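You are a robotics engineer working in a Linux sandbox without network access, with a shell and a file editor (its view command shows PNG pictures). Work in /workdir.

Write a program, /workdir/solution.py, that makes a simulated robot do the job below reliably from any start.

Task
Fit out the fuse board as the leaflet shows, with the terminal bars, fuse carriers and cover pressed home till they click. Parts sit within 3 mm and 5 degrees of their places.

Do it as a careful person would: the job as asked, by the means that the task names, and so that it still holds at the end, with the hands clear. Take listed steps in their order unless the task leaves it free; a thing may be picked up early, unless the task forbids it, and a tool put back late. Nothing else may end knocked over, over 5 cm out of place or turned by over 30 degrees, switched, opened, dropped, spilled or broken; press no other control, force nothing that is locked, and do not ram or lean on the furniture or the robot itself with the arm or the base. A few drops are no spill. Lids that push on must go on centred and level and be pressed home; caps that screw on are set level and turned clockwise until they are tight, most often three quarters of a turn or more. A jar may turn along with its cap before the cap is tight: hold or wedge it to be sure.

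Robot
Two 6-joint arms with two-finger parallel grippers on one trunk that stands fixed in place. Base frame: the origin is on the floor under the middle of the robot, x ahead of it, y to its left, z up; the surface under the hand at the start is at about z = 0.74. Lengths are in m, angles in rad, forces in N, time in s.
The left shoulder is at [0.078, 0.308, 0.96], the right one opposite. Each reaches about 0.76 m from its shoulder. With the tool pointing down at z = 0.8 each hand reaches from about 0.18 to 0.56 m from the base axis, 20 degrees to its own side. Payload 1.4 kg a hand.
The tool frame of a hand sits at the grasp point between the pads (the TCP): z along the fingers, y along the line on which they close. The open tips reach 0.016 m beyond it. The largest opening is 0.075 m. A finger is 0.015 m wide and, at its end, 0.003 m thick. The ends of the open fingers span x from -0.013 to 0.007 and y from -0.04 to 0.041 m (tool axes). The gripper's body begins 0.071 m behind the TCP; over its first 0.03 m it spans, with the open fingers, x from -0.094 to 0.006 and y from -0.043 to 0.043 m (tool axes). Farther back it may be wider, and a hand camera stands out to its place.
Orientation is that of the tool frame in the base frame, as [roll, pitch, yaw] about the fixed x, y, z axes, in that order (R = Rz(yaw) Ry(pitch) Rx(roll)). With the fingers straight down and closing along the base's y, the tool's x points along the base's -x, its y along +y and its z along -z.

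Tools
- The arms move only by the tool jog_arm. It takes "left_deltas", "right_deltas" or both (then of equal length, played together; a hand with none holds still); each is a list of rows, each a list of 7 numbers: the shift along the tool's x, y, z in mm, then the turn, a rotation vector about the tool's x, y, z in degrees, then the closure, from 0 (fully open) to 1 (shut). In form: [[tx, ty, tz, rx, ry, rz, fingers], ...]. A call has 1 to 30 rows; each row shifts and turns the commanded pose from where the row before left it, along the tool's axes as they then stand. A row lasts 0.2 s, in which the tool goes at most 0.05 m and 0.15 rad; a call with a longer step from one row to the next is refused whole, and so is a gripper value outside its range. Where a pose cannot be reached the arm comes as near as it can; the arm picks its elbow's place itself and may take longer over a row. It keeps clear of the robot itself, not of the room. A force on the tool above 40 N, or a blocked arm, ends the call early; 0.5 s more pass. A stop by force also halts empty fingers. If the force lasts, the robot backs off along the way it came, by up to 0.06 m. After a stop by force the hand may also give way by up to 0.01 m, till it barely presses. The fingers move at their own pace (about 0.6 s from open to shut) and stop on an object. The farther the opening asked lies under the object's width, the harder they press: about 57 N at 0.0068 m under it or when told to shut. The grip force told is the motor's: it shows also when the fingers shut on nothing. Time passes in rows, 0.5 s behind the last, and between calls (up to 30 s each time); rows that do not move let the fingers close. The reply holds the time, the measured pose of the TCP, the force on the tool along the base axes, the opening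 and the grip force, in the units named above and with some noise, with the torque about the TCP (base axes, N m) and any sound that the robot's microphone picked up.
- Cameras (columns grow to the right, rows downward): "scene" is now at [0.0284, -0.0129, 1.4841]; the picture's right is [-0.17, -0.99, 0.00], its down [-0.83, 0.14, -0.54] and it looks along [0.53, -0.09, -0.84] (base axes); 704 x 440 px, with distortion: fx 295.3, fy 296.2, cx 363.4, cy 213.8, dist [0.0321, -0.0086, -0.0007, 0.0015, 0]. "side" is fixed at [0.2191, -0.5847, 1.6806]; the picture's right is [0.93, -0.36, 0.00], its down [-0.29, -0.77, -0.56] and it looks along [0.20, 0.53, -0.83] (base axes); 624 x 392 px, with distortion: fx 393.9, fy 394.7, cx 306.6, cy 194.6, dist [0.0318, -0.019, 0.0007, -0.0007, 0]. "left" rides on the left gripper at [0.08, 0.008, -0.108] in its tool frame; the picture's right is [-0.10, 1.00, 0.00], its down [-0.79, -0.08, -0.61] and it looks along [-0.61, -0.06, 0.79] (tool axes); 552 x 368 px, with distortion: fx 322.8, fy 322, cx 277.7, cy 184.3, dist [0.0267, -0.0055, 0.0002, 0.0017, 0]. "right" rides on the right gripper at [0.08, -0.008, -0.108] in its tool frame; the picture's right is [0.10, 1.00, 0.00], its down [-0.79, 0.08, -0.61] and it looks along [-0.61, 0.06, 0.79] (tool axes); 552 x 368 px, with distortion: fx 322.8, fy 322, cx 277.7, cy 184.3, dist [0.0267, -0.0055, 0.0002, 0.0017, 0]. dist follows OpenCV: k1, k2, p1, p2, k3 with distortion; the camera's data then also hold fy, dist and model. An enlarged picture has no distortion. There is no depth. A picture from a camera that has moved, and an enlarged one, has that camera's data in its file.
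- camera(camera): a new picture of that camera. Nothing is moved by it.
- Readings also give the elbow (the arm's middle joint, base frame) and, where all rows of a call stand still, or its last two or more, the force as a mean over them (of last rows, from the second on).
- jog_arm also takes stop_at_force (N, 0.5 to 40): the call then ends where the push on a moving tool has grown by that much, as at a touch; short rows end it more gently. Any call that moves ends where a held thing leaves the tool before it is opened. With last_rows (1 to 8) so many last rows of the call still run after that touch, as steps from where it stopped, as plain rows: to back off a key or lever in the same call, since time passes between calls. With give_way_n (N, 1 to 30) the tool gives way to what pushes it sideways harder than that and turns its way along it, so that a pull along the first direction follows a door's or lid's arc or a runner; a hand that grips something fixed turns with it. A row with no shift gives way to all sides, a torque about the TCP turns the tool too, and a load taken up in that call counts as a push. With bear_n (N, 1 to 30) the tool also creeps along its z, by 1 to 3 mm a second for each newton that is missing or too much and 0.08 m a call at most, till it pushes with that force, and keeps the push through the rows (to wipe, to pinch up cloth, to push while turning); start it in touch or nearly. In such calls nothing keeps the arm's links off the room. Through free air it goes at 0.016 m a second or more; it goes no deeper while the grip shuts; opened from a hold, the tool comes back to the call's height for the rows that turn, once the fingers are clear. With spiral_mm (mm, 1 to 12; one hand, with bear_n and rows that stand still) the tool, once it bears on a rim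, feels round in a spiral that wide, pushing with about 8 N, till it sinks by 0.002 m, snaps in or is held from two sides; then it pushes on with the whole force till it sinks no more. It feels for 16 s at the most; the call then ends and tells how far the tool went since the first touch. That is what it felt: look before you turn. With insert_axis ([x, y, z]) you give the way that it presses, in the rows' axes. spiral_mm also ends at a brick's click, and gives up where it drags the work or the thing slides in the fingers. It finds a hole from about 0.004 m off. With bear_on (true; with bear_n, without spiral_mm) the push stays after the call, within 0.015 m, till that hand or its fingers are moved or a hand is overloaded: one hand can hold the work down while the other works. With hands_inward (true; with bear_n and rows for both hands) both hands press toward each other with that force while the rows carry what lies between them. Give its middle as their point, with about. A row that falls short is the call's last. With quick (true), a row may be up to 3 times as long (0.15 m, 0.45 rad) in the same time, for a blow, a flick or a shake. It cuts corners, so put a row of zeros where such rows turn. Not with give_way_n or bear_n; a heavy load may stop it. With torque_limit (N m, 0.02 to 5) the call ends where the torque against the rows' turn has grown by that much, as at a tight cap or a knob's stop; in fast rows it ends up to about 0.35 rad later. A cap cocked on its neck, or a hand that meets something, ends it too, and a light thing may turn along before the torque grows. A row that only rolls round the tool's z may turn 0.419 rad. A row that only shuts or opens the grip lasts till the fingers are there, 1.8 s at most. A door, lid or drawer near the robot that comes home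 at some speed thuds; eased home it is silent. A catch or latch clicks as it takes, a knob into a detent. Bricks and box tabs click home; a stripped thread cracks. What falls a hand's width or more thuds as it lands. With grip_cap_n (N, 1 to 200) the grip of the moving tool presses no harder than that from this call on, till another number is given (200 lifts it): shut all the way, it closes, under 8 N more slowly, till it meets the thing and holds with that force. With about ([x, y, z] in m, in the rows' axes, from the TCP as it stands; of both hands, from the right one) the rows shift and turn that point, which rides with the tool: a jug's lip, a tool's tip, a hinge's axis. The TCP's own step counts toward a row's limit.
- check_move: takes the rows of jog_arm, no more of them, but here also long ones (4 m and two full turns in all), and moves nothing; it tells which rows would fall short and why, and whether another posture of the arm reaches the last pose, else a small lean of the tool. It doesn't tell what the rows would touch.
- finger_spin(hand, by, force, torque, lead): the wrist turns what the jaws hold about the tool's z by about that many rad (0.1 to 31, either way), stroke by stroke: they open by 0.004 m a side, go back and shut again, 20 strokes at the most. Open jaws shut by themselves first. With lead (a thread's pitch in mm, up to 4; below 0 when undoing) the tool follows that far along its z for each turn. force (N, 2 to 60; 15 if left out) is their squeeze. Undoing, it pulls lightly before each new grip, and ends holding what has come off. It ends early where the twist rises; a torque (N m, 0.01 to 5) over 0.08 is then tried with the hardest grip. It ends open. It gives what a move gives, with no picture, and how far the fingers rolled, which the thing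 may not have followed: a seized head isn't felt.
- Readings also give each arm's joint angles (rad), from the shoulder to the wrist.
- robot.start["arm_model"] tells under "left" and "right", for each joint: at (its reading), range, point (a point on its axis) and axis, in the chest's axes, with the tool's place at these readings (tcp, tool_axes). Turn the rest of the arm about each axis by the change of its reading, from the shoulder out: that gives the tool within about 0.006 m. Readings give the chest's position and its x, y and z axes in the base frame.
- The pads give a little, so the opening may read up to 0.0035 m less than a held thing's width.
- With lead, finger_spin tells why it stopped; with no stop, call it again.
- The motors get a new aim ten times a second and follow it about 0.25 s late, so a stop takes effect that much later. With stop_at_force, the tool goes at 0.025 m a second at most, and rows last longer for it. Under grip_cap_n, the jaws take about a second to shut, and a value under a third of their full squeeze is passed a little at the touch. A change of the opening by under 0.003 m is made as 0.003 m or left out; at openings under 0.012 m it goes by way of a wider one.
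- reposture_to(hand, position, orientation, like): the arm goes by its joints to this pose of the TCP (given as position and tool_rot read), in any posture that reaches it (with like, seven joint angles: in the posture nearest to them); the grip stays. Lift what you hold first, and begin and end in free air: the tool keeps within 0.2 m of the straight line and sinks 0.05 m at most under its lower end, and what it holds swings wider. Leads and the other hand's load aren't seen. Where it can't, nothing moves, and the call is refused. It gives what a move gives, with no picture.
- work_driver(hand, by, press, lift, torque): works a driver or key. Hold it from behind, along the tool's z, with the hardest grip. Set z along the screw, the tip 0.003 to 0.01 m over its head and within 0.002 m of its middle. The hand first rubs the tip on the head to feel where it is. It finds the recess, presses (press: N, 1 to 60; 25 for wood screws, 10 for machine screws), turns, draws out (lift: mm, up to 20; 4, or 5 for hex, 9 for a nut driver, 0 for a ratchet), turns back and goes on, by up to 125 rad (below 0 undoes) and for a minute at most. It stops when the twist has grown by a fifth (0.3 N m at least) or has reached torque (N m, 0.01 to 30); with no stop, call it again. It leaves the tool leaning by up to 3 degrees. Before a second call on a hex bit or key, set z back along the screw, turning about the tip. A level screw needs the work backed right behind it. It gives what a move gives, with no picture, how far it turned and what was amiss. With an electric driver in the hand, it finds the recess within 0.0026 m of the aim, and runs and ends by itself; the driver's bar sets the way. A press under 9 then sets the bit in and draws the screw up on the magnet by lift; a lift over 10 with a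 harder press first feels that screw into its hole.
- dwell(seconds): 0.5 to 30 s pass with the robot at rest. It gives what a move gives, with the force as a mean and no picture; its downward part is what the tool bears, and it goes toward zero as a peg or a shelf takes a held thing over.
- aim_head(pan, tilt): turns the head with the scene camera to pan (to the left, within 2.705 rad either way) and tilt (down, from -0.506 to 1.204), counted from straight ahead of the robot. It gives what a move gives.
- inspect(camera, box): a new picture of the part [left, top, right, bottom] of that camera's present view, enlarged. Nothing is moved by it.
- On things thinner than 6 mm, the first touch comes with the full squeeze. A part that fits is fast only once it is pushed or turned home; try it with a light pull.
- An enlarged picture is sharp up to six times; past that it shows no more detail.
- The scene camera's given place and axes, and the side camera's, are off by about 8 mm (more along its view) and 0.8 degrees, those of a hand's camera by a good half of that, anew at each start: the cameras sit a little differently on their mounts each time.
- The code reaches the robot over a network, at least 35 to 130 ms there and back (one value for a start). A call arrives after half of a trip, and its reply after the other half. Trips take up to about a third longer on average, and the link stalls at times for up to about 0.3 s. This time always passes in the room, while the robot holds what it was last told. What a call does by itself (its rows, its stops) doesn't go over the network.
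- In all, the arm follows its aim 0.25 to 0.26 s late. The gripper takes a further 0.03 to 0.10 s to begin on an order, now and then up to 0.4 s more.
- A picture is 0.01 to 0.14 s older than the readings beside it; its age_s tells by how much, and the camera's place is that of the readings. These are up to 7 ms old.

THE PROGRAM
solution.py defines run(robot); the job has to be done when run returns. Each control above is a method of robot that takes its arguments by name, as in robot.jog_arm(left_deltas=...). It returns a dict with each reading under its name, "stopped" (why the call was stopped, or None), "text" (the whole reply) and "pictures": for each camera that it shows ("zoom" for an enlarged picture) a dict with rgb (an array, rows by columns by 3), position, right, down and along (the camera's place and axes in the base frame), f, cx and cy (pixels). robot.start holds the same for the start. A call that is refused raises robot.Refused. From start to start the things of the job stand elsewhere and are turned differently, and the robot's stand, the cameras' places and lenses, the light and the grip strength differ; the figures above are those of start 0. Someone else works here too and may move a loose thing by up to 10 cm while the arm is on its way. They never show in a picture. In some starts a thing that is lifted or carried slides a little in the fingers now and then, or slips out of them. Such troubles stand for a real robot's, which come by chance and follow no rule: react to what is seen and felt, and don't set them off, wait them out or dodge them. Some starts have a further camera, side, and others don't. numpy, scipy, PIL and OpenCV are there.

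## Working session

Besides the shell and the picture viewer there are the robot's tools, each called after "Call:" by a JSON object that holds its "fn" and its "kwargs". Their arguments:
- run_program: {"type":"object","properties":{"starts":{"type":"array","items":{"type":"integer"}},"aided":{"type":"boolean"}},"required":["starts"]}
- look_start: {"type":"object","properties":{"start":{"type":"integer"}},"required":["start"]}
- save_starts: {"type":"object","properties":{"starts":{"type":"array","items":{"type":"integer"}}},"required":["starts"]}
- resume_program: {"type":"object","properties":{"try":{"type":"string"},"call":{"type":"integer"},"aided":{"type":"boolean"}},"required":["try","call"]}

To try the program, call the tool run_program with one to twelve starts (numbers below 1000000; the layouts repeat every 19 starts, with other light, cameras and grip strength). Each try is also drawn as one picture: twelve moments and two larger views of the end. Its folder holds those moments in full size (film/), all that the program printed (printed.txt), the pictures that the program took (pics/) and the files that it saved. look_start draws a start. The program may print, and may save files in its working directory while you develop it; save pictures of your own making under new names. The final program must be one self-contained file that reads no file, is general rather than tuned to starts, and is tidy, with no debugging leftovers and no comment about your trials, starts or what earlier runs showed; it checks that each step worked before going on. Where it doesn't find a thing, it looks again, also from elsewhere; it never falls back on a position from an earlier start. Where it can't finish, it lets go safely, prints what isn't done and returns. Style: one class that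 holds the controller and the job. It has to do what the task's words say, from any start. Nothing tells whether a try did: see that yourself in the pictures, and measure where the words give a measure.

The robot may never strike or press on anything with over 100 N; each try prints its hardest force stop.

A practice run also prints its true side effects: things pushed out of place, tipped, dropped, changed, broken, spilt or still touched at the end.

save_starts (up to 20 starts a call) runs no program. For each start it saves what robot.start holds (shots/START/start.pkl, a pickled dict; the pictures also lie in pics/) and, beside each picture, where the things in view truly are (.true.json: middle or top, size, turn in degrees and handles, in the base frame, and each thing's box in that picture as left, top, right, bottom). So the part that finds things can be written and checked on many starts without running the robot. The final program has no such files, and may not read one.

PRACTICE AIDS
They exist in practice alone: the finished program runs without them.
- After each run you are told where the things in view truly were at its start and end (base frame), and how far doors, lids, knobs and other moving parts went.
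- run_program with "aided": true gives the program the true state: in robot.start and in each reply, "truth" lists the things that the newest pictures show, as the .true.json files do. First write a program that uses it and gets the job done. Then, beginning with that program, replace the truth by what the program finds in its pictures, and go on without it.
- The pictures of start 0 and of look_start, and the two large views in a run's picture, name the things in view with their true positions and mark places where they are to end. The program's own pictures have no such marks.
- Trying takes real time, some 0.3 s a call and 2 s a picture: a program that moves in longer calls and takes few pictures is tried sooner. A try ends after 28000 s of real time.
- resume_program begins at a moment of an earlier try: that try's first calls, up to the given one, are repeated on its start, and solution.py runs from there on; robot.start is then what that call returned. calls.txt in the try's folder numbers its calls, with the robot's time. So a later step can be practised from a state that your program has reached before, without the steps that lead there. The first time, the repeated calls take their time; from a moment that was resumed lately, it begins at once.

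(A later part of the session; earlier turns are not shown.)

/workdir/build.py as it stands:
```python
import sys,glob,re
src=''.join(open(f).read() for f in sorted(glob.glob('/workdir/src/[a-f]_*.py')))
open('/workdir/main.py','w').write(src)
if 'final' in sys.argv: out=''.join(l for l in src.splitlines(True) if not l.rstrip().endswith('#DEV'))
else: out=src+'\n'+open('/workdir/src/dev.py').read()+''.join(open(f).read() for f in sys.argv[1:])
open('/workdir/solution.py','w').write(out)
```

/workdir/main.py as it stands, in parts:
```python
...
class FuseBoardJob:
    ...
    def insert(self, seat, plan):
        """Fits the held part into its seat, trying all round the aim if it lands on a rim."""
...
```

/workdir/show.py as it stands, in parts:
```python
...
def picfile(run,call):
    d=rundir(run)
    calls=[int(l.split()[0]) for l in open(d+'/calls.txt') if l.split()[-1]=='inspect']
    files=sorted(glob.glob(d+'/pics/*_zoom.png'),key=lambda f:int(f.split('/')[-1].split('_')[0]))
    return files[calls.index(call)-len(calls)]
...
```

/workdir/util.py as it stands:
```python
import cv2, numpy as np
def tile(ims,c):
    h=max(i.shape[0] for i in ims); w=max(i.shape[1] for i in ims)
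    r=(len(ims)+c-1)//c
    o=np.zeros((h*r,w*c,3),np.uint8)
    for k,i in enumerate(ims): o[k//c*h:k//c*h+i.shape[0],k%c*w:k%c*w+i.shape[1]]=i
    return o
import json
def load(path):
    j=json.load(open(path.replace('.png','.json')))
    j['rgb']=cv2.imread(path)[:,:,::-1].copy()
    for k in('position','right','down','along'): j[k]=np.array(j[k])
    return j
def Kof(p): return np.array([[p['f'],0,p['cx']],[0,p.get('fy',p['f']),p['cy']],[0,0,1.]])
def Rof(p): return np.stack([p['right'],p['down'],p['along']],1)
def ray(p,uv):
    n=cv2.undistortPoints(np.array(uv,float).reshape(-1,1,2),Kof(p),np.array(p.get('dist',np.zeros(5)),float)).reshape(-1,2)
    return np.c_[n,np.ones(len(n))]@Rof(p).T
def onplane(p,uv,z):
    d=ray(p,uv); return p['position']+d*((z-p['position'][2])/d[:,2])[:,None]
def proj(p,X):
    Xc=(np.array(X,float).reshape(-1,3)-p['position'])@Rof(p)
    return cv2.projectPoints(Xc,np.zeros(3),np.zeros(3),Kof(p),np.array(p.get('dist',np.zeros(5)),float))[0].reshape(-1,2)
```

Call:
{"fn": "run_program", "kwargs": {"starts": [116,117,119,120,121,122,125,126,127,128,129,130]}}

```text
start 116: the program ran to its end; ended at 1736 s after 864 calls; force stops 0; side effects: none; picture: runs/052_start116/film.png
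truly, at the start (base frame, m): green fuse shield middle [0.406, 0.278, 0.747], turned -82.0 degrees; red fuse shield middle [0.56, 0.331, 0.747], turned -93.0 degrees; white fuse shield middle [0.412, 0.402, 0.747], turned -92.0 degrees; blue fuse shield middle [0.402, 0.223, 0.747], turned -88.0 degrees; red fuse shield middle [0.5, 0.285, 0.747], turned -99.0 degrees; yellow fuse shield middle [0.378, 0.341, 0.747], turned -114.0 degrees; white fuse shield middle [0.54, 0.389, 0.747], turned -100.0 degrees; blue fuse shield middle [0.537, 0.22, 0.747], turned -88.0 degrees; green fuse carrier middle [0.388, -0.37, 0.767], turned -111.0 degrees; red fuse carrier middle [0.444, -0.224, 0.767], turned -111.0 degrees; white fuse carrier middle [0.5, -0.302, 0.767], turned -111.0 degrees; blue fuse carrier middle [0.407, -0.321, 0.767], turned -111.0 degrees; red fuse carrier middle [0.462, -0.399, 0.767], turned -111.0 degrees; yellow fuse carrier middle [0.519, -0.254, 0.767], turned -111.0 degrees; white fuse carrier middle [0.426, -0.273, 0.767], turned -111.0 degrees; blue fuse carrier middle [0.481, -0.35, 0.767], turned -111.0 degrees
truly, at the end (base frame, m): green fuse shield middle [0.528, 0.128, 0.788], turned -90.0 degrees; red fuse shield middle [0.528, 0.1, 0.788], turned -90.0 degrees; white fuse shield middle [0.528, -0.04, 0.788], turned -90.0 degrees; blue fuse shield middle [0.528, 0.044, 0.788], turned -90.0 degrees; red fuse shield middle [0.528, 0.016, 0.788], turned -90.0 degrees; yellow fuse shield middle [0.528, -0.012, 0.788], turned -90.0 degrees; white fuse shield middle [0.528, 0.072, 0.788], turned -90.0 degrees; blue fuse shield middle [0.528, -0.068, 0.788], turned -90.0 degrees; green fuse carrier middle [0.528, 0.129, 0.796],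 turned -90.0 degrees; red fuse carrier middle [0.528, 0.1, 0.797], turned -90.0 degrees; white fuse carrier middle [0.528, -0.039, 0.796], turned -90.0 degrees; blue fuse carrier middle [0.528, 0.045, 0.796], turned -90.0 degrees; red fuse carrier middle [0.528, 0.017, 0.797], turned -90.0 degrees; yellow fuse carrier middle [0.528, -0.011, 0.796], turned -90.0 degrees; white fuse carrier middle [0.528, 0.073, 0.797], turned -91.0 degrees; blue fuse carrier middle [0.528, -0.067, 0.796], turned -90.0 degrees
green carrier of way 1: the green carrier of way 1 is not in
white carrier of way 7: the right arm cannot reach [514. -31. 845.]
white carrier of way 7: the right arm cannot reach [513. -30. 844.]
The fuse board is fitted out.

start 117: the program ran to its end; ended at 1399 s after 676 calls; force stops 0; side effects: none; picture: runs/052_start117/film.png
truly, at the start (base frame, m): green fuse shield middle [0.391, 0.178, 0.747], turned -110.0 degrees; red fuse shield middle [0.48, 0.28, 0.747], turned -76.0 degrees; white fuse shield middle [0.456, 0.426, 0.747], turned -110.0 degrees; blue fuse shield middle [0.4, 0.233, 0.747], turned -93.0 degrees; red fuse shield middle [0.58, 0.292, 0.747], turned -75.0 degrees; yellow fuse shield middle [0.435, 0.346, 0.747], turned -66.0 degrees; white fuse shield middle [0.621, 0.383, 0.747], turned -122.0 degrees; blue fuse shield middle [0.579, 0.241, 0.747], turned -80.0 degrees; green fuse carrier middle [0.429, -0.414, 0.767], turned -72.0 degrees; red fuse carrier middle [0.379, -0.266, 0.767], turned -72.0 degrees; white fuse carrier middle [0.471, -0.29, 0.767], turned -72.0 degrees; blue fuse carrier middle [0.412, -0.365, 0.767], turned -72.0 degrees; red fuse carrier middle [0.504, -0.389, 0.767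], turned -72.0 degrees; yellow fuse carrier middle [0.455, -0.241, 0.767], turned -72.0 degrees; white fuse carrier middle [0.396, -0.316, 0.767], turned -72.0 degrees; blue fuse carrier middle [0.488, -0.339, 0.767], turned -72.0 degrees
truly, at the end (base frame, m): green fuse shield middle [0.528, 0.128, 0.788], turned -90.0 degrees; red fuse shield middle [0.528, 0.016, 0.788], turned -90.0 degrees; white fuse shield middle [0.528, 0.072, 0.788], turned -90.0 degrees; blue fuse shield middle [0.528, -0.068, 0.788], turned -90.0 degrees; red fuse shield middle [0.528, 0.1, 0.788], turned -90.0 degrees; yellow fuse shield middle [0.528, -0.012, 0.788], turned -90.0 degrees; white fuse shield middle [0.528, -0.04, 0.788], turned -90.0 degrees; blue fuse shield middle [0.528, 0.044, 0.788], turned -90.0 degrees; green fuse carrier middle [0.528, 0.129, 0.796], turned -90.0 degrees; red fuse carrier middle [0.528, 0.101, 0.796], turned -90.0 degrees; white fuse carrier middle [0.528, 0.073, 0.797], turned -90.0 degrees; blue fuse carrier middle [0.528, -0.068, 0.796], turned -90.0 degrees; red fuse carrier middle [0.528, 0.017, 0.796], turned -90.0 degrees; yellow fuse carrier middle [0.528, -0.011, 0.796], turned -90.0 degrees; white fuse carrier middle [0.528, -0.039, 0.796], turned -91.0 degrees; blue fuse carrier middle [0.528, 0.045, 0.797], turned -90.0 degrees
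The fuse board is fitted out.

start 119: the program ran to its end; ended at 1260 s after 636 calls; force stops 0; side effects: none; picture: runs/052_start119/film.png
truly, at the start (base frame, m): green fuse shield middle [0.36, 0.224, 0.747], turned -67.0 degrees; red fuse shield middle [0.466, 0.296, 0.747], turned -81.0 degrees; white fuse shield middle [0.478, 0.437, 0.747], turned -97.0 degrees; blue fuse shield middle [0.446, 0.242, 0.747], turned -82.0 degrees; red fuse shield middle [0.562, 0.322, 0.747], turned -85.0 degrees; yellow fuse shield middle [0.485, 0.383, 0.747], turned -82.0 degrees; white fuse shield middle [0.575, 0.416, 0.747], turned -89.0 degrees; blue fuse shield middle [0.537, 0.221, 0.747], turned -77.0 degrees; green fuse carrier middle [0.399, -0.423, 0.767], turned -88.0 degrees; red fuse carrier middle [0.392, -0.267, 0.767], turned -88.0 degrees; white fuse carrier middle [0.474, -0.316, 0.767], turned -88.0 degrees; blue fuse carrier middle [0.397, -0.371, 0.767], turned -88.0 degrees; red fuse carrier middle [0.479, -0.42, 0.767], turned -88.0 degrees; yellow fuse carrier middle [0.472, -0.264, 0.767], turned -88.0 degrees; white fuse carrier middle [0.394, -0.319, 0.767], turned -88.0 degrees; blue fuse carrier middle [0.477, -0.368, 0.767], turned -88.0 degrees
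truly, at the end (base frame, m): green fuse shield middle [0.528, 0.128, 0.788], turned -90.0 degrees; red fuse shield middle [0.528, 0.016, 0.788], turned -90.0 degrees; white fuse shield middle [0.528, 0.072, 0.788], turned -90.0 degrees; blue fuse shield middle [0.528, 0.044, 0.788], turned -90.0 degrees; red fuse shield middle [0.528, 0.1, 0.788], turned -90.0 degrees; yellow fuse shield middle [0.528, -0.012, 0.788], turned -90.0 degrees; white fuse shield middle [0.528, -0.04, 0.788], turned -90.0 degrees; blue fuse shield middle [0.528, -0.068, 0.788], turned -90.0 degrees; green fuse carrier middle [0.528, 0.129, 0.796], turned -90.0 degrees; red fuse carrier middle [0.528, 0.101, 0.796], turned -90.0 degrees; white fuse carrier middle [0.528, -0.039, 0.796], turned -90.0 degrees; blue fuse carrier middle [0.528, 0.045, 0.796], turned -90.0 degrees; red fuse carrier middle [0.528, 0.017, 0.796], turned -90.0 degrees; yellow fuse carrier middle [0.528, -0.011, 0.796], turned -90.0 degrees; white fuse carrier middle [0.528, 0.073, 0.797], turned -90.0 degrees; blue fuse carrier middle [0.528, -0.067, 0.796], turned -90.0 degrees
The fuse board is fitted out.

start 120: the program ran to its end; ended at 1353 s after 672 calls; force stops 0; side effects: none; picture: runs/052_start120/film.png
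truly, at the start (base frame, m): green fuse shield middle [0.388, 0.202, 0.747], turned -64.0 degrees; red fuse shield middle [0.604, 0.342, 0.747], turned -94.0 degrees; white fuse shield middle [0.474, 0.411, 0.747], turned -91.0 degrees; blue fuse shield middle [0.483, 0.258, 0.747], turned -69.0 degrees; red fuse shield middle [0.561, 0.282, 0.747], turned -96.0 degrees; yellow fuse shield middle [0.372, 0.31, 0.747], turned -76.0 degrees; white fuse shield middle [0.556, 0.42, 0.747], turned -106.0 degrees; blue fuse shield middle [0.588, 0.229, 0.747], turned -77.0 degrees; green fuse carrier middle [0.526, -0.442, 0.767], turned -60.0 degrees; red fuse carrier middle [0.448, -0.307, 0.767], turned -60.0 degrees; white fuse carrier middle [0.543, -0.312, 0.767], turned -60.0 degrees; blue fuse carrier middle [0.5, -0.397, 0.767], turned -60.0 degrees; red fuse carrier middle [0.595, -0.402, 0.767], turned -60.0 degrees; yellow fuse carrier middle [0.517, -0.267, 0.767], turned -60.0 degrees; white fuse carrier middle [0.474, -0.352, 0.767], turned -60.0 degrees; blue fuse carrier middle [0.569, -0.357, 0.767], turned -60.0 degrees
truly, at the end (base frame, m): green fuse shield middle [0.528, 0.128, 0.788], turned -90.0 degrees; red fuse shield middle [0.528, 0.016, 0.788], turned -90.0 degrees; white fuse shield middle [0.528, -0.04, 0.788], turned -90.0 degrees; blue fuse shield middle [0.528, 0.044, 0.788], turned -90.0 degrees; red fuse shield middle [0.528, 0.1, 0.788], turned -90.0 degrees; yellow fuse shield middle [0.528, -0.012, 0.788], turned -90.0 degrees; white fuse shield middle [0.528, 0.072, 0.788], turned -90.0 degrees; blue fuse shield middle [0.528, -0.068, 0.788], turned -90.0 degrees; green fuse carrier middle [0.528, 0.129, 0.796], turned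 -90.0 degrees; red fuse carrier middle [0.528, 0.101, 0.796], turned -90.0 degrees; white fuse carrier middle [0.528, 0.073, 0.797], turned -91.0 degrees; blue fuse carrier middle [0.528, -0.068, 0.796], turned -90.0 degrees; red fuse carrier middle [0.528, 0.017, 0.796], turned -91.0 degrees; yellow fuse carrier middle [0.528, -0.011, 0.796], turned -90.0 degrees; white fuse carrier middle [0.528, -0.039, 0.796], turned -90.0 degrees; blue fuse carrier middle [0.528, 0.045, 0.796], turned -90.0 degrees
terminal bar 1: the right arm was stopped: stopped in row 5 (right hand): the held thing left the tool; the commanded pose is now the measured one
The fuse board is fitted out.

start 121: the program ran to its end; ended at 1325 s after 655 calls; force stops 0; side effects: none; picture: runs/052_start121/film.png
truly, at the start (base frame, m): green fuse shield middle [0.4, 0.253, 0.747], turned -104.0 degrees; red fuse shield middle [0.544, 0.335, 0.747], turned -82.0 degrees; white fuse shield middle [0.536, 0.441, 0.747], turned -111.0 degrees; blue fuse shield middle [0.475, 0.239, 0.747], turned -112.0 degrees; red fuse shield middle [0.553, 0.288, 0.747], turned -90.0 degrees; yellow fuse shield middle [0.391, 0.349, 0.747], turned -72.0 degrees; white fuse shield middle [0.471, 0.369, 0.747], turned -70.0 degrees; blue fuse shield middle [0.559, 0.237, 0.747], turned -90.0 degrees; green fuse carrier middle [0.462, -0.404, 0.767], turned -76.0 degrees; red fuse carrier middle [0.426, -0.252, 0.767], turned -76.0 degrees; white fuse carrier middle [0.516, -0.284, 0.767], turned -76.0 degrees; blue fuse carrier middle [0.45, -0.353, 0.767], turned -76.0 degrees; red fuse carrier middle [0.54, -0.385, 0.767], turned -76.0 degrees; yellow fuse carrier middle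 [0.503, -0.233, 0.767], turned -76.0 degrees; white fuse carrier middle [0.438, -0.303, 0.767], turned -76.0 degrees; blue fuse carrier middle [0.528, -0.334, 0.767], turned -76.0 degrees
truly, at the end (base frame, m): green fuse shield middle [0.528, 0.128, 0.788], turned -90.0 degrees; red fuse shield middle [0.528, 0.1, 0.788], turned -90.0 degrees; white fuse shield middle [0.528, 0.072, 0.788], turned -90.0 degrees; blue fuse shield middle [0.528, 0.044, 0.788], turned -90.0 degrees; red fuse shield middle [0.528, 0.016, 0.788], turned -90.0 degrees; yellow fuse shield middle [0.528, -0.012, 0.788], turned -90.0 degrees; white fuse shield middle [0.528, -0.04, 0.788], turned -90.0 degrees; blue fuse shield middle [0.528, -0.068, 0.788], turned -90.0 degrees; green fuse carrier middle [0.528, 0.129, 0.797], turned -90.0 degrees; red fuse carrier middle [0.528, 0.101, 0.796], turned -90.0 degrees; white fuse carrier middle [0.528, 0.073, 0.797], turned -90.0 degrees; blue fuse carrier middle [0.528, 0.045, 0.797], turned -90.0 degrees; red fuse carrier middle [0.528, 0.017, 0.796], turned -90.0 degrees; yellow fuse carrier middle [0.528, -0.011, 0.796], turned -90.0 degrees; white fuse carrier middle [0.528, -0.039, 0.796], turned -90.0 degrees; blue fuse carrier middle [0.528, -0.068, 0.796], turned -90.0 degrees
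The fuse board is fitted out.

start 122: the program ran to its end; ended at 1329 s after 662 calls; force stops 0; side effects: none; picture: runs/052_start122/film.png
truly, at the start (base frame, m): green fuse shield middle [0.393, 0.3, 0.747], turned -81.0 degrees; red fuse shield middle [0.553, 0.339, 0.747], turned -87.0 degrees; white fuse shield middle [0.408, 0.395, 0.747], turned -75.0 degrees; blue fuse shield middle [0.403, 0.117, 0.747], turned -92.0 degrees; red fuse shield middle [0.479, 0.255, 0.747], turned -76.0 degrees; yellow fuse shield middle [0.48, 0.38, 0.747], turned -94.0 degrees; white fuse shield middle [0.541, 0.427, 0.747], turned -105.0 degrees; blue fuse shield middle [0.553, 0.235, 0.747], turned -103.0 degrees; green fuse carrier middle [0.488, -0.386, 0.767], turned -85.0 degrees; red fuse carrier middle [0.476, -0.231, 0.767], turned -85.0 degrees; white fuse carrier middle [0.56, -0.276, 0.767], turned -85.0 degrees; blue fuse carrier middle [0.484, -0.334, 0.767], turned -85.0 degrees; red fuse carrier middle [0.568, -0.38, 0.767], turned -85.0 degrees; yellow fuse carrier middle [0.555, -0.224, 0.767], turned -85.0 degrees; white fuse carrier middle [0.48, -0.282, 0.767], turned -85.0 degrees; blue fuse carrier middle [0.564, -0.328, 0.767], turned -85.0 degrees
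truly, at the end (base frame, m): green fuse shield middle [0.528, 0.128, 0.789], turned -90.0 degrees; red fuse shield middle [0.528, 0.1, 0.788], turned -90.0 degrees; white fuse shield middle [0.528, 0.072, 0.788], turned -90.0 degrees; blue fuse shield middle [0.528, 0.044, 0.788], turned -90.0 degrees; red fuse shield middle [0.528, 0.016, 0.788], turned -90.0 degrees; yellow fuse shield middle [0.528, -0.012, 0.788], turned -90.0 degrees; white fuse shield middle [0.528, -0.04, 0.788], turned -90.0 degrees; blue fuse shield middle [0.528, -0.068, 0.788], turned -90.0 degrees; green fuse carrier middle [0.528, 0.129, 0.797], turned -90.0 degrees; red fuse carrier middle [0.528, 0.101, 0.796], turned -90.0 degrees; white fuse carrier middle [0.528, 0.073, 0.796], turned -90.0 degrees; blue fuse carrier middle [0.528, 0.045, 0.796], turned -90.0 degrees; red fuse carrier middle [0.528, 0.017, 0.797], turned -90.0 degrees; yellow fuse carrier middle [0.528, -0.011, 0.796], turned -90.0 degrees; white fuse carrier middle [0.528, -0.039, 0.796], turned -90.0 degrees; blue fuse carrier middle [0.528, -0.067, 0.796], turned -91.0 degrees
The fuse board is fitted out.

start 125: the program ran to its end; ended at 1382 s after 689 calls; force stops 0; side effects: none; picture: runs/052_start125/film.png
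truly, at the start (base frame, m): green fuse shield middle [0.395, 0.228, 0.747], turned -70.0 degrees; red fuse shield middle [0.565, 0.344, 0.747], turned -92.0 degrees; white fuse shield middle [0.381, 0.398, 0.747], turned -102.0 degrees; blue fuse shield middle [0.466, 0.237, 0.747], turned -94.0 degrees; red fuse shield middle [0.549, 0.296, 0.747], turned -106.0 degrees; yellow fuse shield middle [0.415, 0.296, 0.747], turned -89.0 degrees; white fuse shield middle [0.512, 0.433, 0.747], turned -111.0 degrees; blue fuse shield middle [0.546, 0.235, 0.747], turned -83.0 degrees; green fuse carrier middle [0.377, -0.398, 0.767], turned -76.0 degrees; red fuse carrier middle [0.34, -0.247, 0.767], turned -76.0 degrees; white fuse carrier middle [0.43, -0.278, 0.767], turned -76.0 degrees; blue fuse carrier middle [0.365, -0.348, 0.767], turned -76.0 degrees; red fuse carrier middle [0.455, -0.379, 0.767], turned -76.0 degrees; yellow fuse carrier middle [0.418, -0.228, 0.767], turned -76.0 degrees; white fuse carrier middle [0.352, -0.297, 0.767], turned -76.0 degrees; blue fuse carrier middle [0.443, -0.329, 0.767], turned -76.0 degrees
truly, at the end (base frame, m): green fuse shield middle [0.528, 0.128, 0.788], turned -90.0 degrees; red fuse shield middle [0.528, 0.016, 0.788], turned -90.0 degrees; white fuse shield middle [0.528, -0.04, 0.788], turned -90.0 degrees; blue fuse shield middle [0.528, 0.044, 0.788], turned -90.0 degrees; red fuse shield middle [0.528, 0.1, 0.788], turned -90.0 degrees; yellow fuse shield middle [0.528, -0.012, 0.788], turned -90.0 degrees; white fuse shield middle [0.528, 0.072, 0.788], turned -90.0 degrees; blue fuse shield middle [0.528, -0.068, 0.788], turned -90.0 degrees; green fuse carrier middle [0.528, 0.129, 0.797],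 turned -90.0 degrees; red fuse carrier middle [0.528, 0.017, 0.796], turned -90.0 degrees; white fuse carrier middle [0.528, -0.039, 0.796], turned -90.0 degrees; blue fuse carrier middle [0.528, 0.045, 0.796], turned -90.0 degrees; red fuse carrier middle [0.528, 0.101, 0.796], turned -90.0 degrees; yellow fuse carrier middle [0.528, -0.011, 0.797], turned -90.0 degrees; white fuse carrier middle [0.528, 0.073, 0.797], turned -90.0 degrees; blue fuse carrier middle [0.528, -0.067, 0.796], turned -90.0 degrees
terminal bar 1: the brass bar is not where it was
green shield of way 1: the left arm was stopped: stopped in row 1 (left hand): the held thing left the tool; the commanded pose is now the measured one
The fuse board is fitted out.

start 126: the program ran to its end; ended at 1280 s after 625 calls; force stops 0; side effects: none; picture: runs/052_start126/film.png
truly, at the start (base frame, m): green fuse shield middle [0.374, 0.182, 0.747], turned -119.0 degrees; red fuse shield middle [0.636, 0.235, 0.747], turned -126.0 degrees; white fuse shield middle [0.377, 0.415, 0.747], turned -113.0 degrees; blue fuse shield middle [0.49, 0.277, 0.747], turned -94.0 degrees; red fuse shield middle [0.638, 0.317, 0.747], turned -120.0 degrees; yellow fuse shield middle [0.372, 0.351, 0.747], turned -116.0 degrees; white fuse shield middle [0.59, 0.416, 0.747], turned -89.0 degrees; blue fuse shield middle [0.518, 0.217, 0.747], turned -79.0 degrees; green fuse carrier middle [0.351, -0.374, 0.767], turned -104.0 degrees; red fuse carrier middle [0.387, -0.223, 0.767], turned -104.0 degrees; white fuse carrier middle [0.453, -0.292, 0.767], turned -104.0 degrees; blue fuse carrier middle [0.363, -0.324, 0.767], turned -104.0 degrees; red fuse carrier middle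 [0.428, -0.393, 0.767], turned -104.0 degrees; yellow fuse carrier middle [0.465, -0.242, 0.767], turned -104.0 degrees; white fuse carrier middle [0.375, -0.273, 0.767], turned -104.0 degrees; blue fuse carrier middle [0.441, -0.343, 0.767], turned -104.0 degrees
truly, at the end (base frame, m): green fuse shield middle [0.528, 0.128, 0.788], turned -90.0 degrees; red fuse shield middle [0.528, 0.1, 0.788], turned -90.0 degrees; white fuse shield middle [0.528, 0.072, 0.788], turned -90.0 degrees; blue fuse shield middle [0.528, 0.044, 0.788], turned -90.0 degrees; red fuse shield middle [0.528, 0.016, 0.788], turned -90.0 degrees; yellow fuse shield middle [0.528, -0.012, 0.788], turned -90.0 degrees; white fuse shield middle [0.528, -0.04, 0.788], turned -90.0 degrees; blue fuse shield middle [0.528, -0.068, 0.788], turned -90.0 degrees; green fuse carrier middle [0.528, 0.129, 0.797], turned -90.0 degrees; red fuse carrier middle [0.528, 0.1, 0.797], turned -90.0 degrees; white fuse carrier middle [0.528, 0.073, 0.797], turned -90.0 degrees; blue fuse carrier middle [0.528, 0.045, 0.796], turned -90.0 degrees; red fuse carrier middle [0.528, 0.017, 0.796], turned -90.0 degrees; yellow fuse carrier middle [0.528, -0.011, 0.796], turned -90.0 degrees; white fuse carrier middle [0.528, -0.039, 0.796], turned -90.0 degrees; blue fuse carrier middle [0.528, -0.067, 0.796], turned -90.0 degrees
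The fuse board is fitted out.

start 127: the program ran to its end; ended at 1291 s after 654 calls; force stops 0; side effects: none; picture: runs/052_start127/film.png
truly, at the start (base frame, m): green fuse shield middle [0.466, 0.294, 0.747], turned -74.0 degrees; red fuse shield middle [0.586, 0.337, 0.747], turned -88.0 degrees; white fuse shield middle [0.391, 0.362, 0.747], turned -106.0 degrees; blue fuse shield middle [0.392, 0.253, 0.747], turned -122.0 degrees; red fuse shield middle [0.465, 0.214, 0.747], turned -100.0 degrees; yellow fuse shield middle [0.485, 0.386, 0.747], turned -116.0 degrees; white fuse shield middle [0.587, 0.389, 0.747], turned -95.0 degrees; blue fuse shield middle [0.564, 0.22, 0.747], turned -89.0 degrees; green fuse carrier middle [0.372, -0.409, 0.767], turned -105.0 degrees; red fuse carrier middle [0.412, -0.258, 0.767], turned -105.0 degrees; white fuse carrier middle [0.476, -0.329, 0.767], turned -105.0 degrees; blue fuse carrier middle [0.386, -0.359, 0.767], turned -105.0 degrees; red fuse carrier middle [0.45, -0.429, 0.767], turned -105.0 degrees; yellow fuse carrier middle [0.489, -0.278, 0.767], turned -105.0 degrees; white fuse carrier middle [0.399, -0.309, 0.767], turned -105.0 degrees; blue fuse carrier middle [0.463, -0.379, 0.767], turned -105.0 degrees
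truly, at the end (base frame, m): green fuse shield middle [0.528, 0.128, 0.788], turned -90.0 degrees; red fuse shield middle [0.528, 0.1, 0.788], turned -90.0 degrees; white fuse shield middle [0.528, 0.072, 0.788], turned -90.0 degrees; blue fuse shield middle [0.528, 0.044, 0.788], turned -90.0 degrees; red fuse shield middle [0.528, 0.016, 0.788], turned -90.0 degrees; yellow fuse shield middle [0.528, -0.012, 0.788], turned -90.0 degrees; white fuse shield middle [0.528, -0.04, 0.788], turned -90.0 degrees; blue fuse shield middle [0.528, -0.068, 0.788], turned -90.0 degrees; green fuse carrier middle [0.528, 0.129, 0.797], turned -90.0 degrees; red fuse carrier middle [0.528, 0.101, 0.796], turned -90.0 degrees; white fuse carrier middle [0.528, -0.039, 0.796], turned -90.0 degrees; blue fuse carrier middle [0.528, 0.045, 0.796], turned -90.0 degrees; red fuse carrier middle [0.528, 0.017, 0.796], turned -90.0 degrees; yellow fuse carrier middle [0.528, -0.011, 0.797], turned -90.0 degrees; white fuse carrier middle [0.528, 0.073, 0.797], turned -90.0 degrees; blue fuse carrier middle [0.528, -0.067, 0.796], turned -91.0 degrees
The fuse board is fitted out.

start 128: the program ran to its end; ended at 1412 s after 691 calls; force stops 0; side effects: none; picture: runs/052_start128/film.png
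truly, at the start (base frame, m): green fuse shield middle [0.336, 0.272, 0.747], turned -98.0 degrees; red fuse shield middle [0.553, 0.347, 0.747], turned -84.0 degrees; white fuse shield middle [0.523, 0.445, 0.747], turned -96.0 degrees; blue fuse shield middle [0.459, 0.284, 0.747], turned -110.0 degrees; red fuse shield middle [0.491, 0.215, 0.747], turned -89.0 degrees; yellow fuse shield middle [0.462, 0.372, 0.747], turned -77.0 degrees; white fuse shield middle [0.61, 0.432, 0.747], turned -75.0 degrees; blue fuse shield middle [0.589, 0.224, 0.747], turned -114.0 degrees; green fuse carrier middle [0.515, -0.423, 0.767], turned -79.0 degrees; red fuse carrier middle [0.486, -0.27, 0.767], turned -79.0 degrees; white fuse carrier middle [0.574, -0.306, 0.767], turned -79.0 degrees; blue fuse carrier middle [0.505, -0.372, 0.767], turned -79.0 degrees; red fuse carrier middle [0.593, -0.408, 0.767], turned -79.0 degrees; yellow fuse carrier middle [0.564, -0.255, 0.767], turned -79.0 degrees; white fuse carrier middle [0.495, -0.321, 0.767], turned -79.0 degrees; blue fuse carrier middle [0.584, -0.357, 0.767], turned -79.0 degrees
truly, at the end (base frame, m): green fuse shield middle [0.528, 0.128, 0.788], turned -90.0 degrees; red fuse shield middle [0.528, 0.1, 0.788], turned -90.0 degrees; white fuse shield middle [0.528, 0.072, 0.788], turned -90.0 degrees; blue fuse shield middle [0.528, 0.044, 0.788], turned -90.0 degrees; red fuse shield middle [0.528, 0.016, 0.788], turned -90.0 degrees; yellow fuse shield middle [0.528, -0.012, 0.788], turned -90.0 degrees; white fuse shield middle [0.528, -0.04, 0.788], turned -90.0 degrees; blue fuse shield middle [0.528, -0.068, 0.788], turned -90.0 degrees; green fuse carrier middle [0.528, 0.129, 0.796],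 turned -90.0 degrees; red fuse carrier middle [0.528, 0.101, 0.796], turned -90.0 degrees; white fuse carrier middle [0.528, 0.073, 0.796], turned -90.0 degrees; blue fuse carrier middle [0.528, -0.067, 0.796], turned -91.0 degrees; red fuse carrier middle [0.528, 0.017, 0.797], turned -90.0 degrees; yellow fuse carrier middle [0.528, -0.011, 0.796], turned -90.0 degrees; white fuse carrier middle [0.528, -0.039, 0.796], turned -90.0 degrees; blue fuse carrier middle [0.528, 0.045, 0.796], turned -90.0 degrees
The fuse board is fitted out.

start 129: the program ran to its end; ended at 1299 s after 651 calls; force stops 0; side effects: none; picture: runs/052_start129/film.png
truly, at the start (base frame, m): green fuse shield middle [0.382, 0.214, 0.747], turned -57.0 degrees; red fuse shield middle [0.558, 0.336, 0.747], turned -68.0 degrees; white fuse shield middle [0.47, 0.29, 0.747], turned -62.0 degrees; blue fuse shield middle [0.463, 0.224, 0.747], turned -97.0 degrees; red fuse shield middle [0.589, 0.283, 0.747], turned -75.0 degrees; yellow fuse shield middle [0.374, 0.329, 0.747], turned -116.0 degrees; white fuse shield middle [0.514, 0.42, 0.747], turned -113.0 degrees; blue fuse shield middle [0.556, 0.227, 0.747], turned -71.0 degrees; green fuse carrier middle [0.34, -0.331, 0.767], turned -118.0 degrees; red fuse carrier middle [0.413, -0.193, 0.767], turned -118.0 degrees; white fuse carrier middle [0.459, -0.277, 0.767], turned -118.0 degrees; blue fuse carrier middle [0.364, -0.285, 0.767], turned -118.0 degrees; red fuse carrier middle [0.41, -0.368, 0.767], turned -118.0 degrees; yellow fuse carrier middle [0.484, -0.231, 0.767], turned -118.0 degrees; white fuse carrier middle [0.389, -0.239, 0.767], turned -118.0 degrees; blue fuse carrier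 middle [0.435, -0.322, 0.767], turned -118.0 degrees
truly, at the end (base frame, m): green fuse shield middle [0.528, 0.128, 0.788], turned -90.0 degrees; red fuse shield middle [0.528, 0.099, 0.788], turned -90.0 degrees; white fuse shield middle [0.528, 0.072, 0.788], turned -90.0 degrees; blue fuse shield middle [0.528, -0.068, 0.788], turned -90.0 degrees; red fuse shield middle [0.528, 0.016, 0.788], turned -90.0 degrees; yellow fuse shield middle [0.528, -0.012, 0.788], turned -90.0 degrees; white fuse shield middle [0.528, -0.04, 0.788], turned -90.0 degrees; blue fuse shield middle [0.528, 0.044, 0.788], turned -90.0 degrees; green fuse carrier middle [0.528, 0.129, 0.797], turned -90.0 degrees; red fuse carrier middle [0.528, 0.1, 0.796], turned -91.0 degrees; white fuse carrier middle [0.528, -0.039, 0.796], turned -90.0 degrees; blue fuse carrier middle [0.528, 0.045, 0.796], turned -90.0 degrees; red fuse carrier middle [0.528, 0.017, 0.796], turned -90.0 degrees; yellow fuse carrier middle [0.528, -0.011, 0.796], turned -90.0 degrees; white fuse carrier middle [0.528, 0.072, 0.797], turned -90.0 degrees; blue fuse carrier middle [0.528, -0.067, 0.796], turned -90.0 degrees
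terminal bar 1: the right arm was stopped: stopped in row 8 (right hand): the held thing left the tool; the commanded pose is now the measured one
The fuse board is fitted out.

start 130: the program ran to its end; ended at 1384 s after 676 calls; force stops 0; side effects: none; picture: runs/052_start130/film.png
truly, at the start (base frame, m): green fuse shield middle [0.396, 0.202, 0.747], turned -81.0 degrees; red fuse shield middle [0.588, 0.346, 0.747], turned -80.0 degrees; white fuse shield middle [0.399, 0.262, 0.747], turned -79.0 degrees; blue fuse shield middle [0.385, 0.151, 0.747], turned -74.0 degrees; red fuse shield middle [0.484, 0.208, 0.747], turned -85.0 degrees; yellow fuse shield middle [0.487, 0.278, 0.747], turned -73.0 degrees; white fuse shield middle [0.525, 0.409, 0.747], turned -112.0 degrees; blue fuse shield middle [0.576, 0.248, 0.747], turned -59.0 degrees; green fuse carrier middle [0.499, -0.428, 0.767], turned -68.0 degrees; red fuse carrier middle [0.442, -0.283, 0.767], turned -68.0 degrees; white fuse carrier middle [0.535, -0.302, 0.767], turned -68.0 degrees; blue fuse carrier middle [0.48, -0.38, 0.767], turned -68.0 degrees; red fuse carrier middle [0.574, -0.398, 0.767], turned -68.0 degrees; yellow fuse carrier middle [0.516, -0.253, 0.767], turned -68.0 degrees; white fuse carrier middle [0.461, -0.331, 0.767], turned -68.0 degrees; blue fuse carrier middle [0.555, -0.35, 0.767], turned -68.0 degrees
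truly, at the end (base frame, m): green fuse shield middle [0.528, 0.128, 0.788], turned -90.0 degrees; red fuse shield middle [0.528, 0.016, 0.788], turned -90.0 degrees; white fuse shield middle [0.528, -0.04, 0.788], turned -90.0 degrees; blue fuse shield middle [0.528, -0.068, 0.788], turned -90.0 degrees; red fuse shield middle [0.528, 0.1, 0.788], turned -90.0 degrees; yellow fuse shield middle [0.528, -0.012, 0.788], turned -90.0 degrees; white fuse shield middle [0.528, 0.072, 0.788], turned -90.0 degrees; blue fuse shield middle [0.528, 0.044, 0.788], turned -90.0 degrees; green fuse carrier middle [0.528, 0.129, 0.796], turned -90.0 degrees; red fuse carrier middle [0.528, 0.101, 0.797], turned -90.0 degrees; white fuse carrier middle [0.528, -0.039, 0.796], turned -90.0 degrees; blue fuse carrier middle [0.528, 0.045, 0.796], turned -90.0 degrees; red fuse carrier middle [0.528, 0.017, 0.796], turned -90.0 degrees; yellow fuse carrier middle [0.528, -0.011, 0.796], turned -90.0 degrees; white fuse carrier middle [0.528, 0.073, 0.797], turned -90.0 degrees; blue fuse carrier middle [0.528, -0.067, 0.796], turned -90.0 degrees
The fuse board is fitted out.
```

```bash
cd /workdir; cp solution.py tmp/sol_052_final.py; ls runs/052_start116 runs/052_start116/film; ls runs/052_start116/pics | tail -4; python3 -c "
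import cv2,glob
for f in sorted(glob.glob('runs/052_start116/film/*.png')): print(f,cv2.imread(f).shape)"; tail -5 runs/052_start116/calls.txt
```

```text
runs/052_start116:
calls.txt
film
film.png
pics
printed.txt
solution.py

runs/052_start116/film:
00_0s.png
01_54s.png
02_118s.png
03_191s.png
04_270s.png
05_413s.png
06_586s.png
07_852s.png
08_1001s.png
09_1232s.png
10_1439s.png
11_1736s.png
914_zoom.json
914_zoom.png
916_zoom.json
916_zoom.png
runs/052_start116/film/00_0s.png (400, 640, 3)
runs/052_start116/film/01_54s.png (400, 640, 3)
runs/052_start116/film/02_118s.png (400, 640, 3)
runs/052_start116/film/03_191s.png (400, 640, 3)
runs/052_start116/film/04_270s.png (400, 640, 3)
runs/052_start116/film/05_413s.png (400, 640, 3)
runs/052_start116/film/06_586s.png (400, 640, 3)
runs/052_start116/film/07_852s.png (400, 640, 3)
runs/052_start116/film/08_1001s.png (400, 640, 3)
runs/052_start116/film/09_1232s.png (400, 640, 3)
runs/052_start116/film/10_1439s.png (400, 640, 3)
runs/052_start116/film/11_1736s.png (400, 640, 3)
860 1724.9 s jog_arm
861 1727.2 s jog_arm
862 1728.4 s jog_arm
863 1735.0 s jog_arm
864 1735.8 s jog_arm
```

```bash
cd /workdir; cat > tmp/ends.py <<'E'
import sys,cv2,glob,numpy as np
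sys.path.insert(0,'/workdir')
from util import tile
ims=[]
for d in sorted(glob.glob(f'runs/{sys.argv[1]}_*')):
    im=cv2.imread(sorted(glob.glob(d+'/film/*.png'))[-1])[60:300,170:520]
    im=cv2.resize(im,None,fx=1.4,fy=1.4,interpolation=cv2.INTER_CUBIC); cv2.putText(im,d[-8:],(3,14),0,.5,(0,0,255)); ims.append(im)
cv2.imwrite('tmp/a.png',tile(ims,4))
ims=[]
for d in sorted(glob.glob(f'runs/{sys.argv[1]}_*')):
    im=cv2.imread(sorted(glob.glob(d+'/pics/*_zoom.png'),key=lambda f:int(f.split('/')[-1].split('_')[0]))[-1])
    im=cv2.resize(im,(490,327),interpolation=cv2.INTER_AREA); cv2.putText(im,d[-8:],(3,14),0,.5,(0,0,255)); ims.append(im)
cv2.imwrite('tmp/b.png',tile(ims,4))
E
python3 tmp/ends.py 052
```

```text
(no output)
```

View /workdir/tmp/a.png

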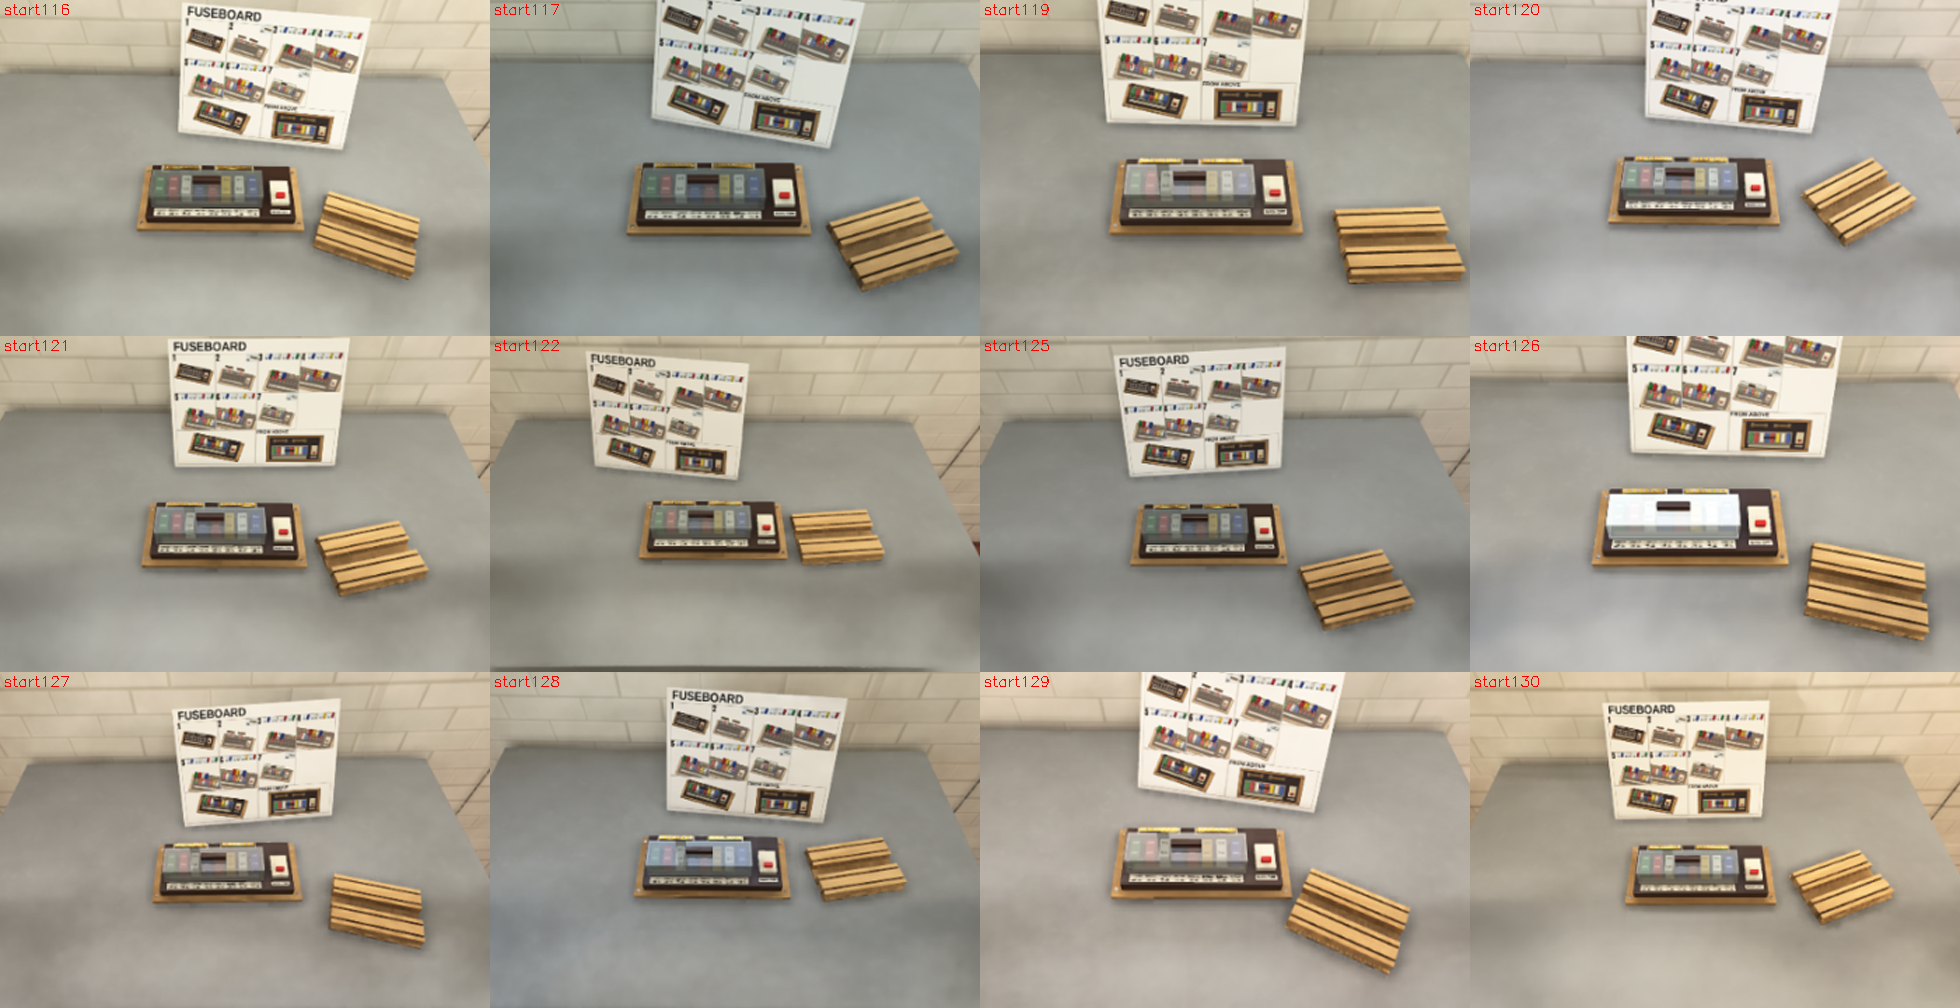

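```bash
cd /workdir
awk '$NF=="inspect" && $2>800 && $2<1180{printf "%s:%d ",$1,$2}' runs/052_start116/calls.txt; echo; grep -v "jog_arm\|inspect" runs/052_start116/calls.txt | tr '\n' ';'
```

```text
399:808 402:812 409:824 412:829 414:832 423:849 425:852 433:865 440:882 442:885 451:905 457:915 461:925 463:928 467:938 471:945 475:955 477:958 483:971 487:978 491:988 496:996 504:1013 506:1016 512:1030 516:1036 522:1050 526:1056 531:1068 534:1073 538:1083 540:1086 544:1096 549:1104 567:1148 568:1148 569:1148 570:1155 573:1162 575:1165 
1 0.8 s reposture_to;10 10.5 s reposture_to;19 19.6 s aim_head;22 24.5 s reposture_to;31 47.7 s reposture_to;63 140.2 s reposture_to;192 425.0 s reposture_to;248 549.0 s reposture_to;437 876.6 s reposture_to;594 1205.8 s reposture_to;603 1223.9 s reposture_to;660 1335.7 s reposture_to;820 1647.9 s reposture_to;
```

```bash
cd /workdir; python3 - <<'E'
import sys,cv2; sys.path.insert(0,'/workdir')
from show import picfile
from util import tile
ims=[]
for c in (442,451,461,471,477,487,506,516,531,540,544,549):
    im=cv2.imread(picfile('052_start116',c)); im=cv2.resize(im,(480,320),interpolation=cv2.INTER_AREA); cv2.putText(im,str(c),(3,14),0,.5,(255,255,255)); ims.append(im)
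cv2.imwrite('tmp/a.png',tile(ims,4))
E
```

```text
(no output)
```

View /workdir/tmp/a.png

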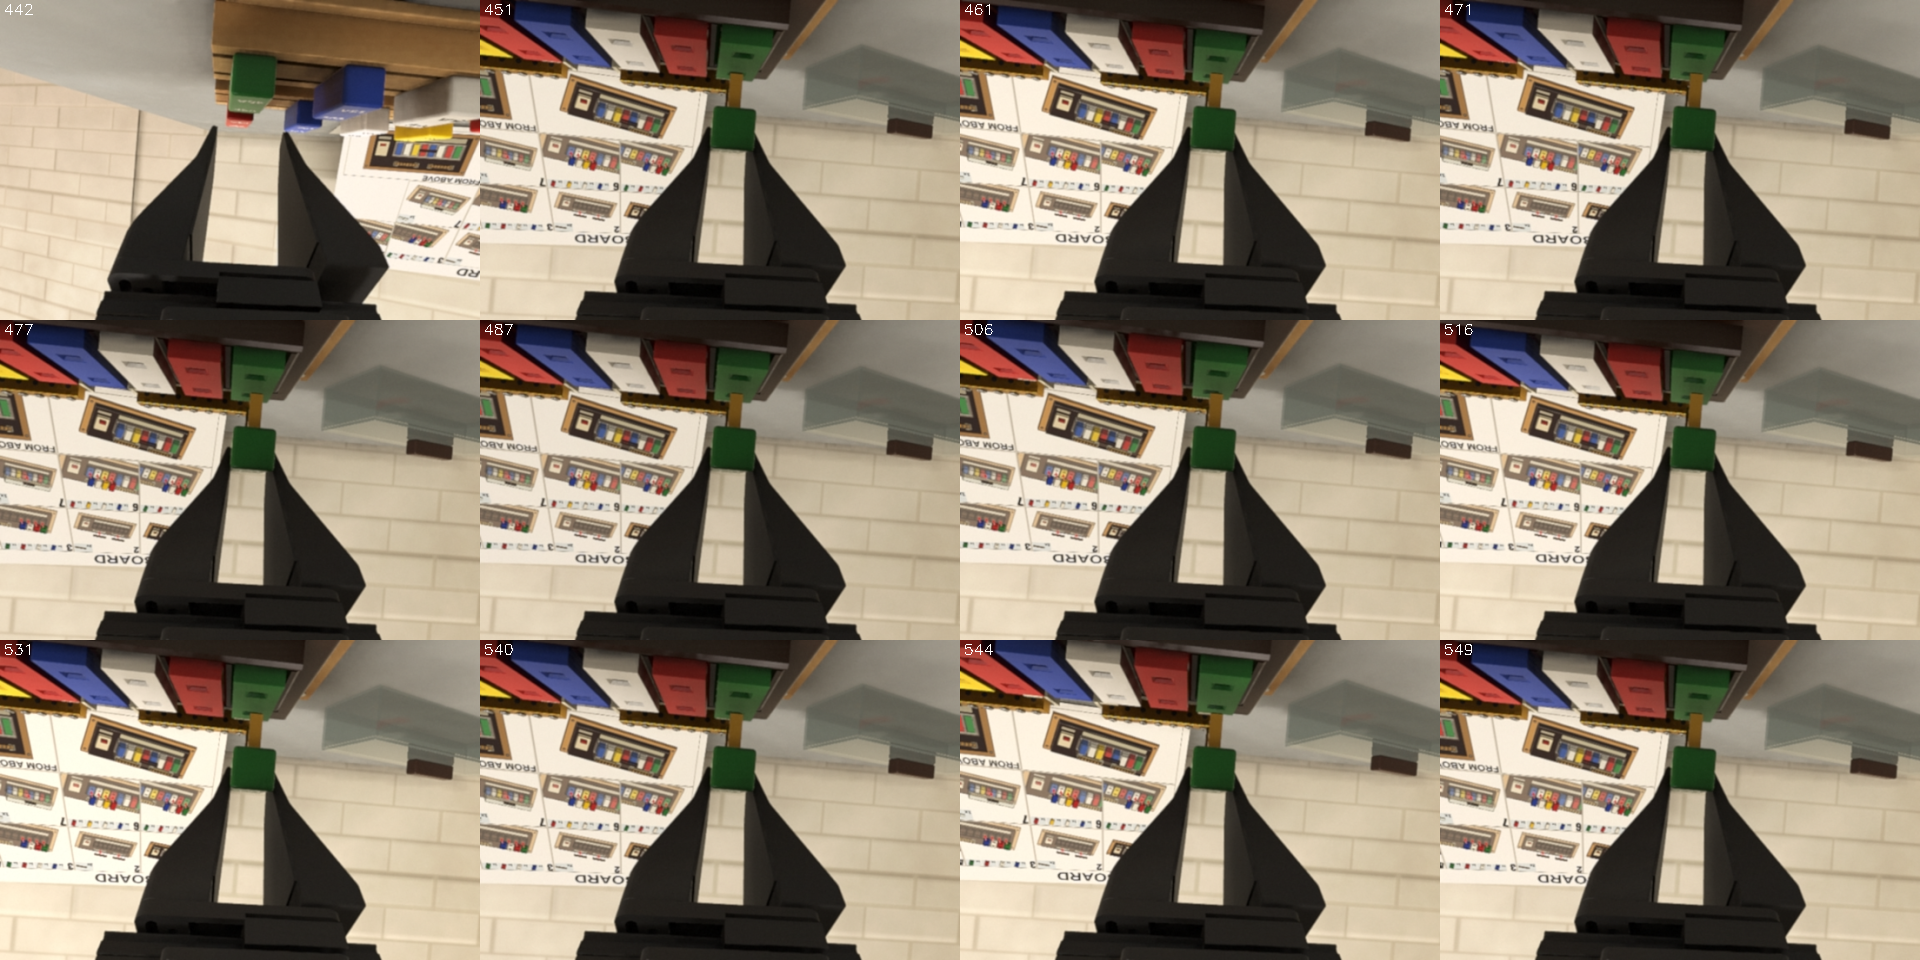

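```bash
cd /workdir; python3 build.py; python3 -c "import solution"
```

```text
(no output)
```

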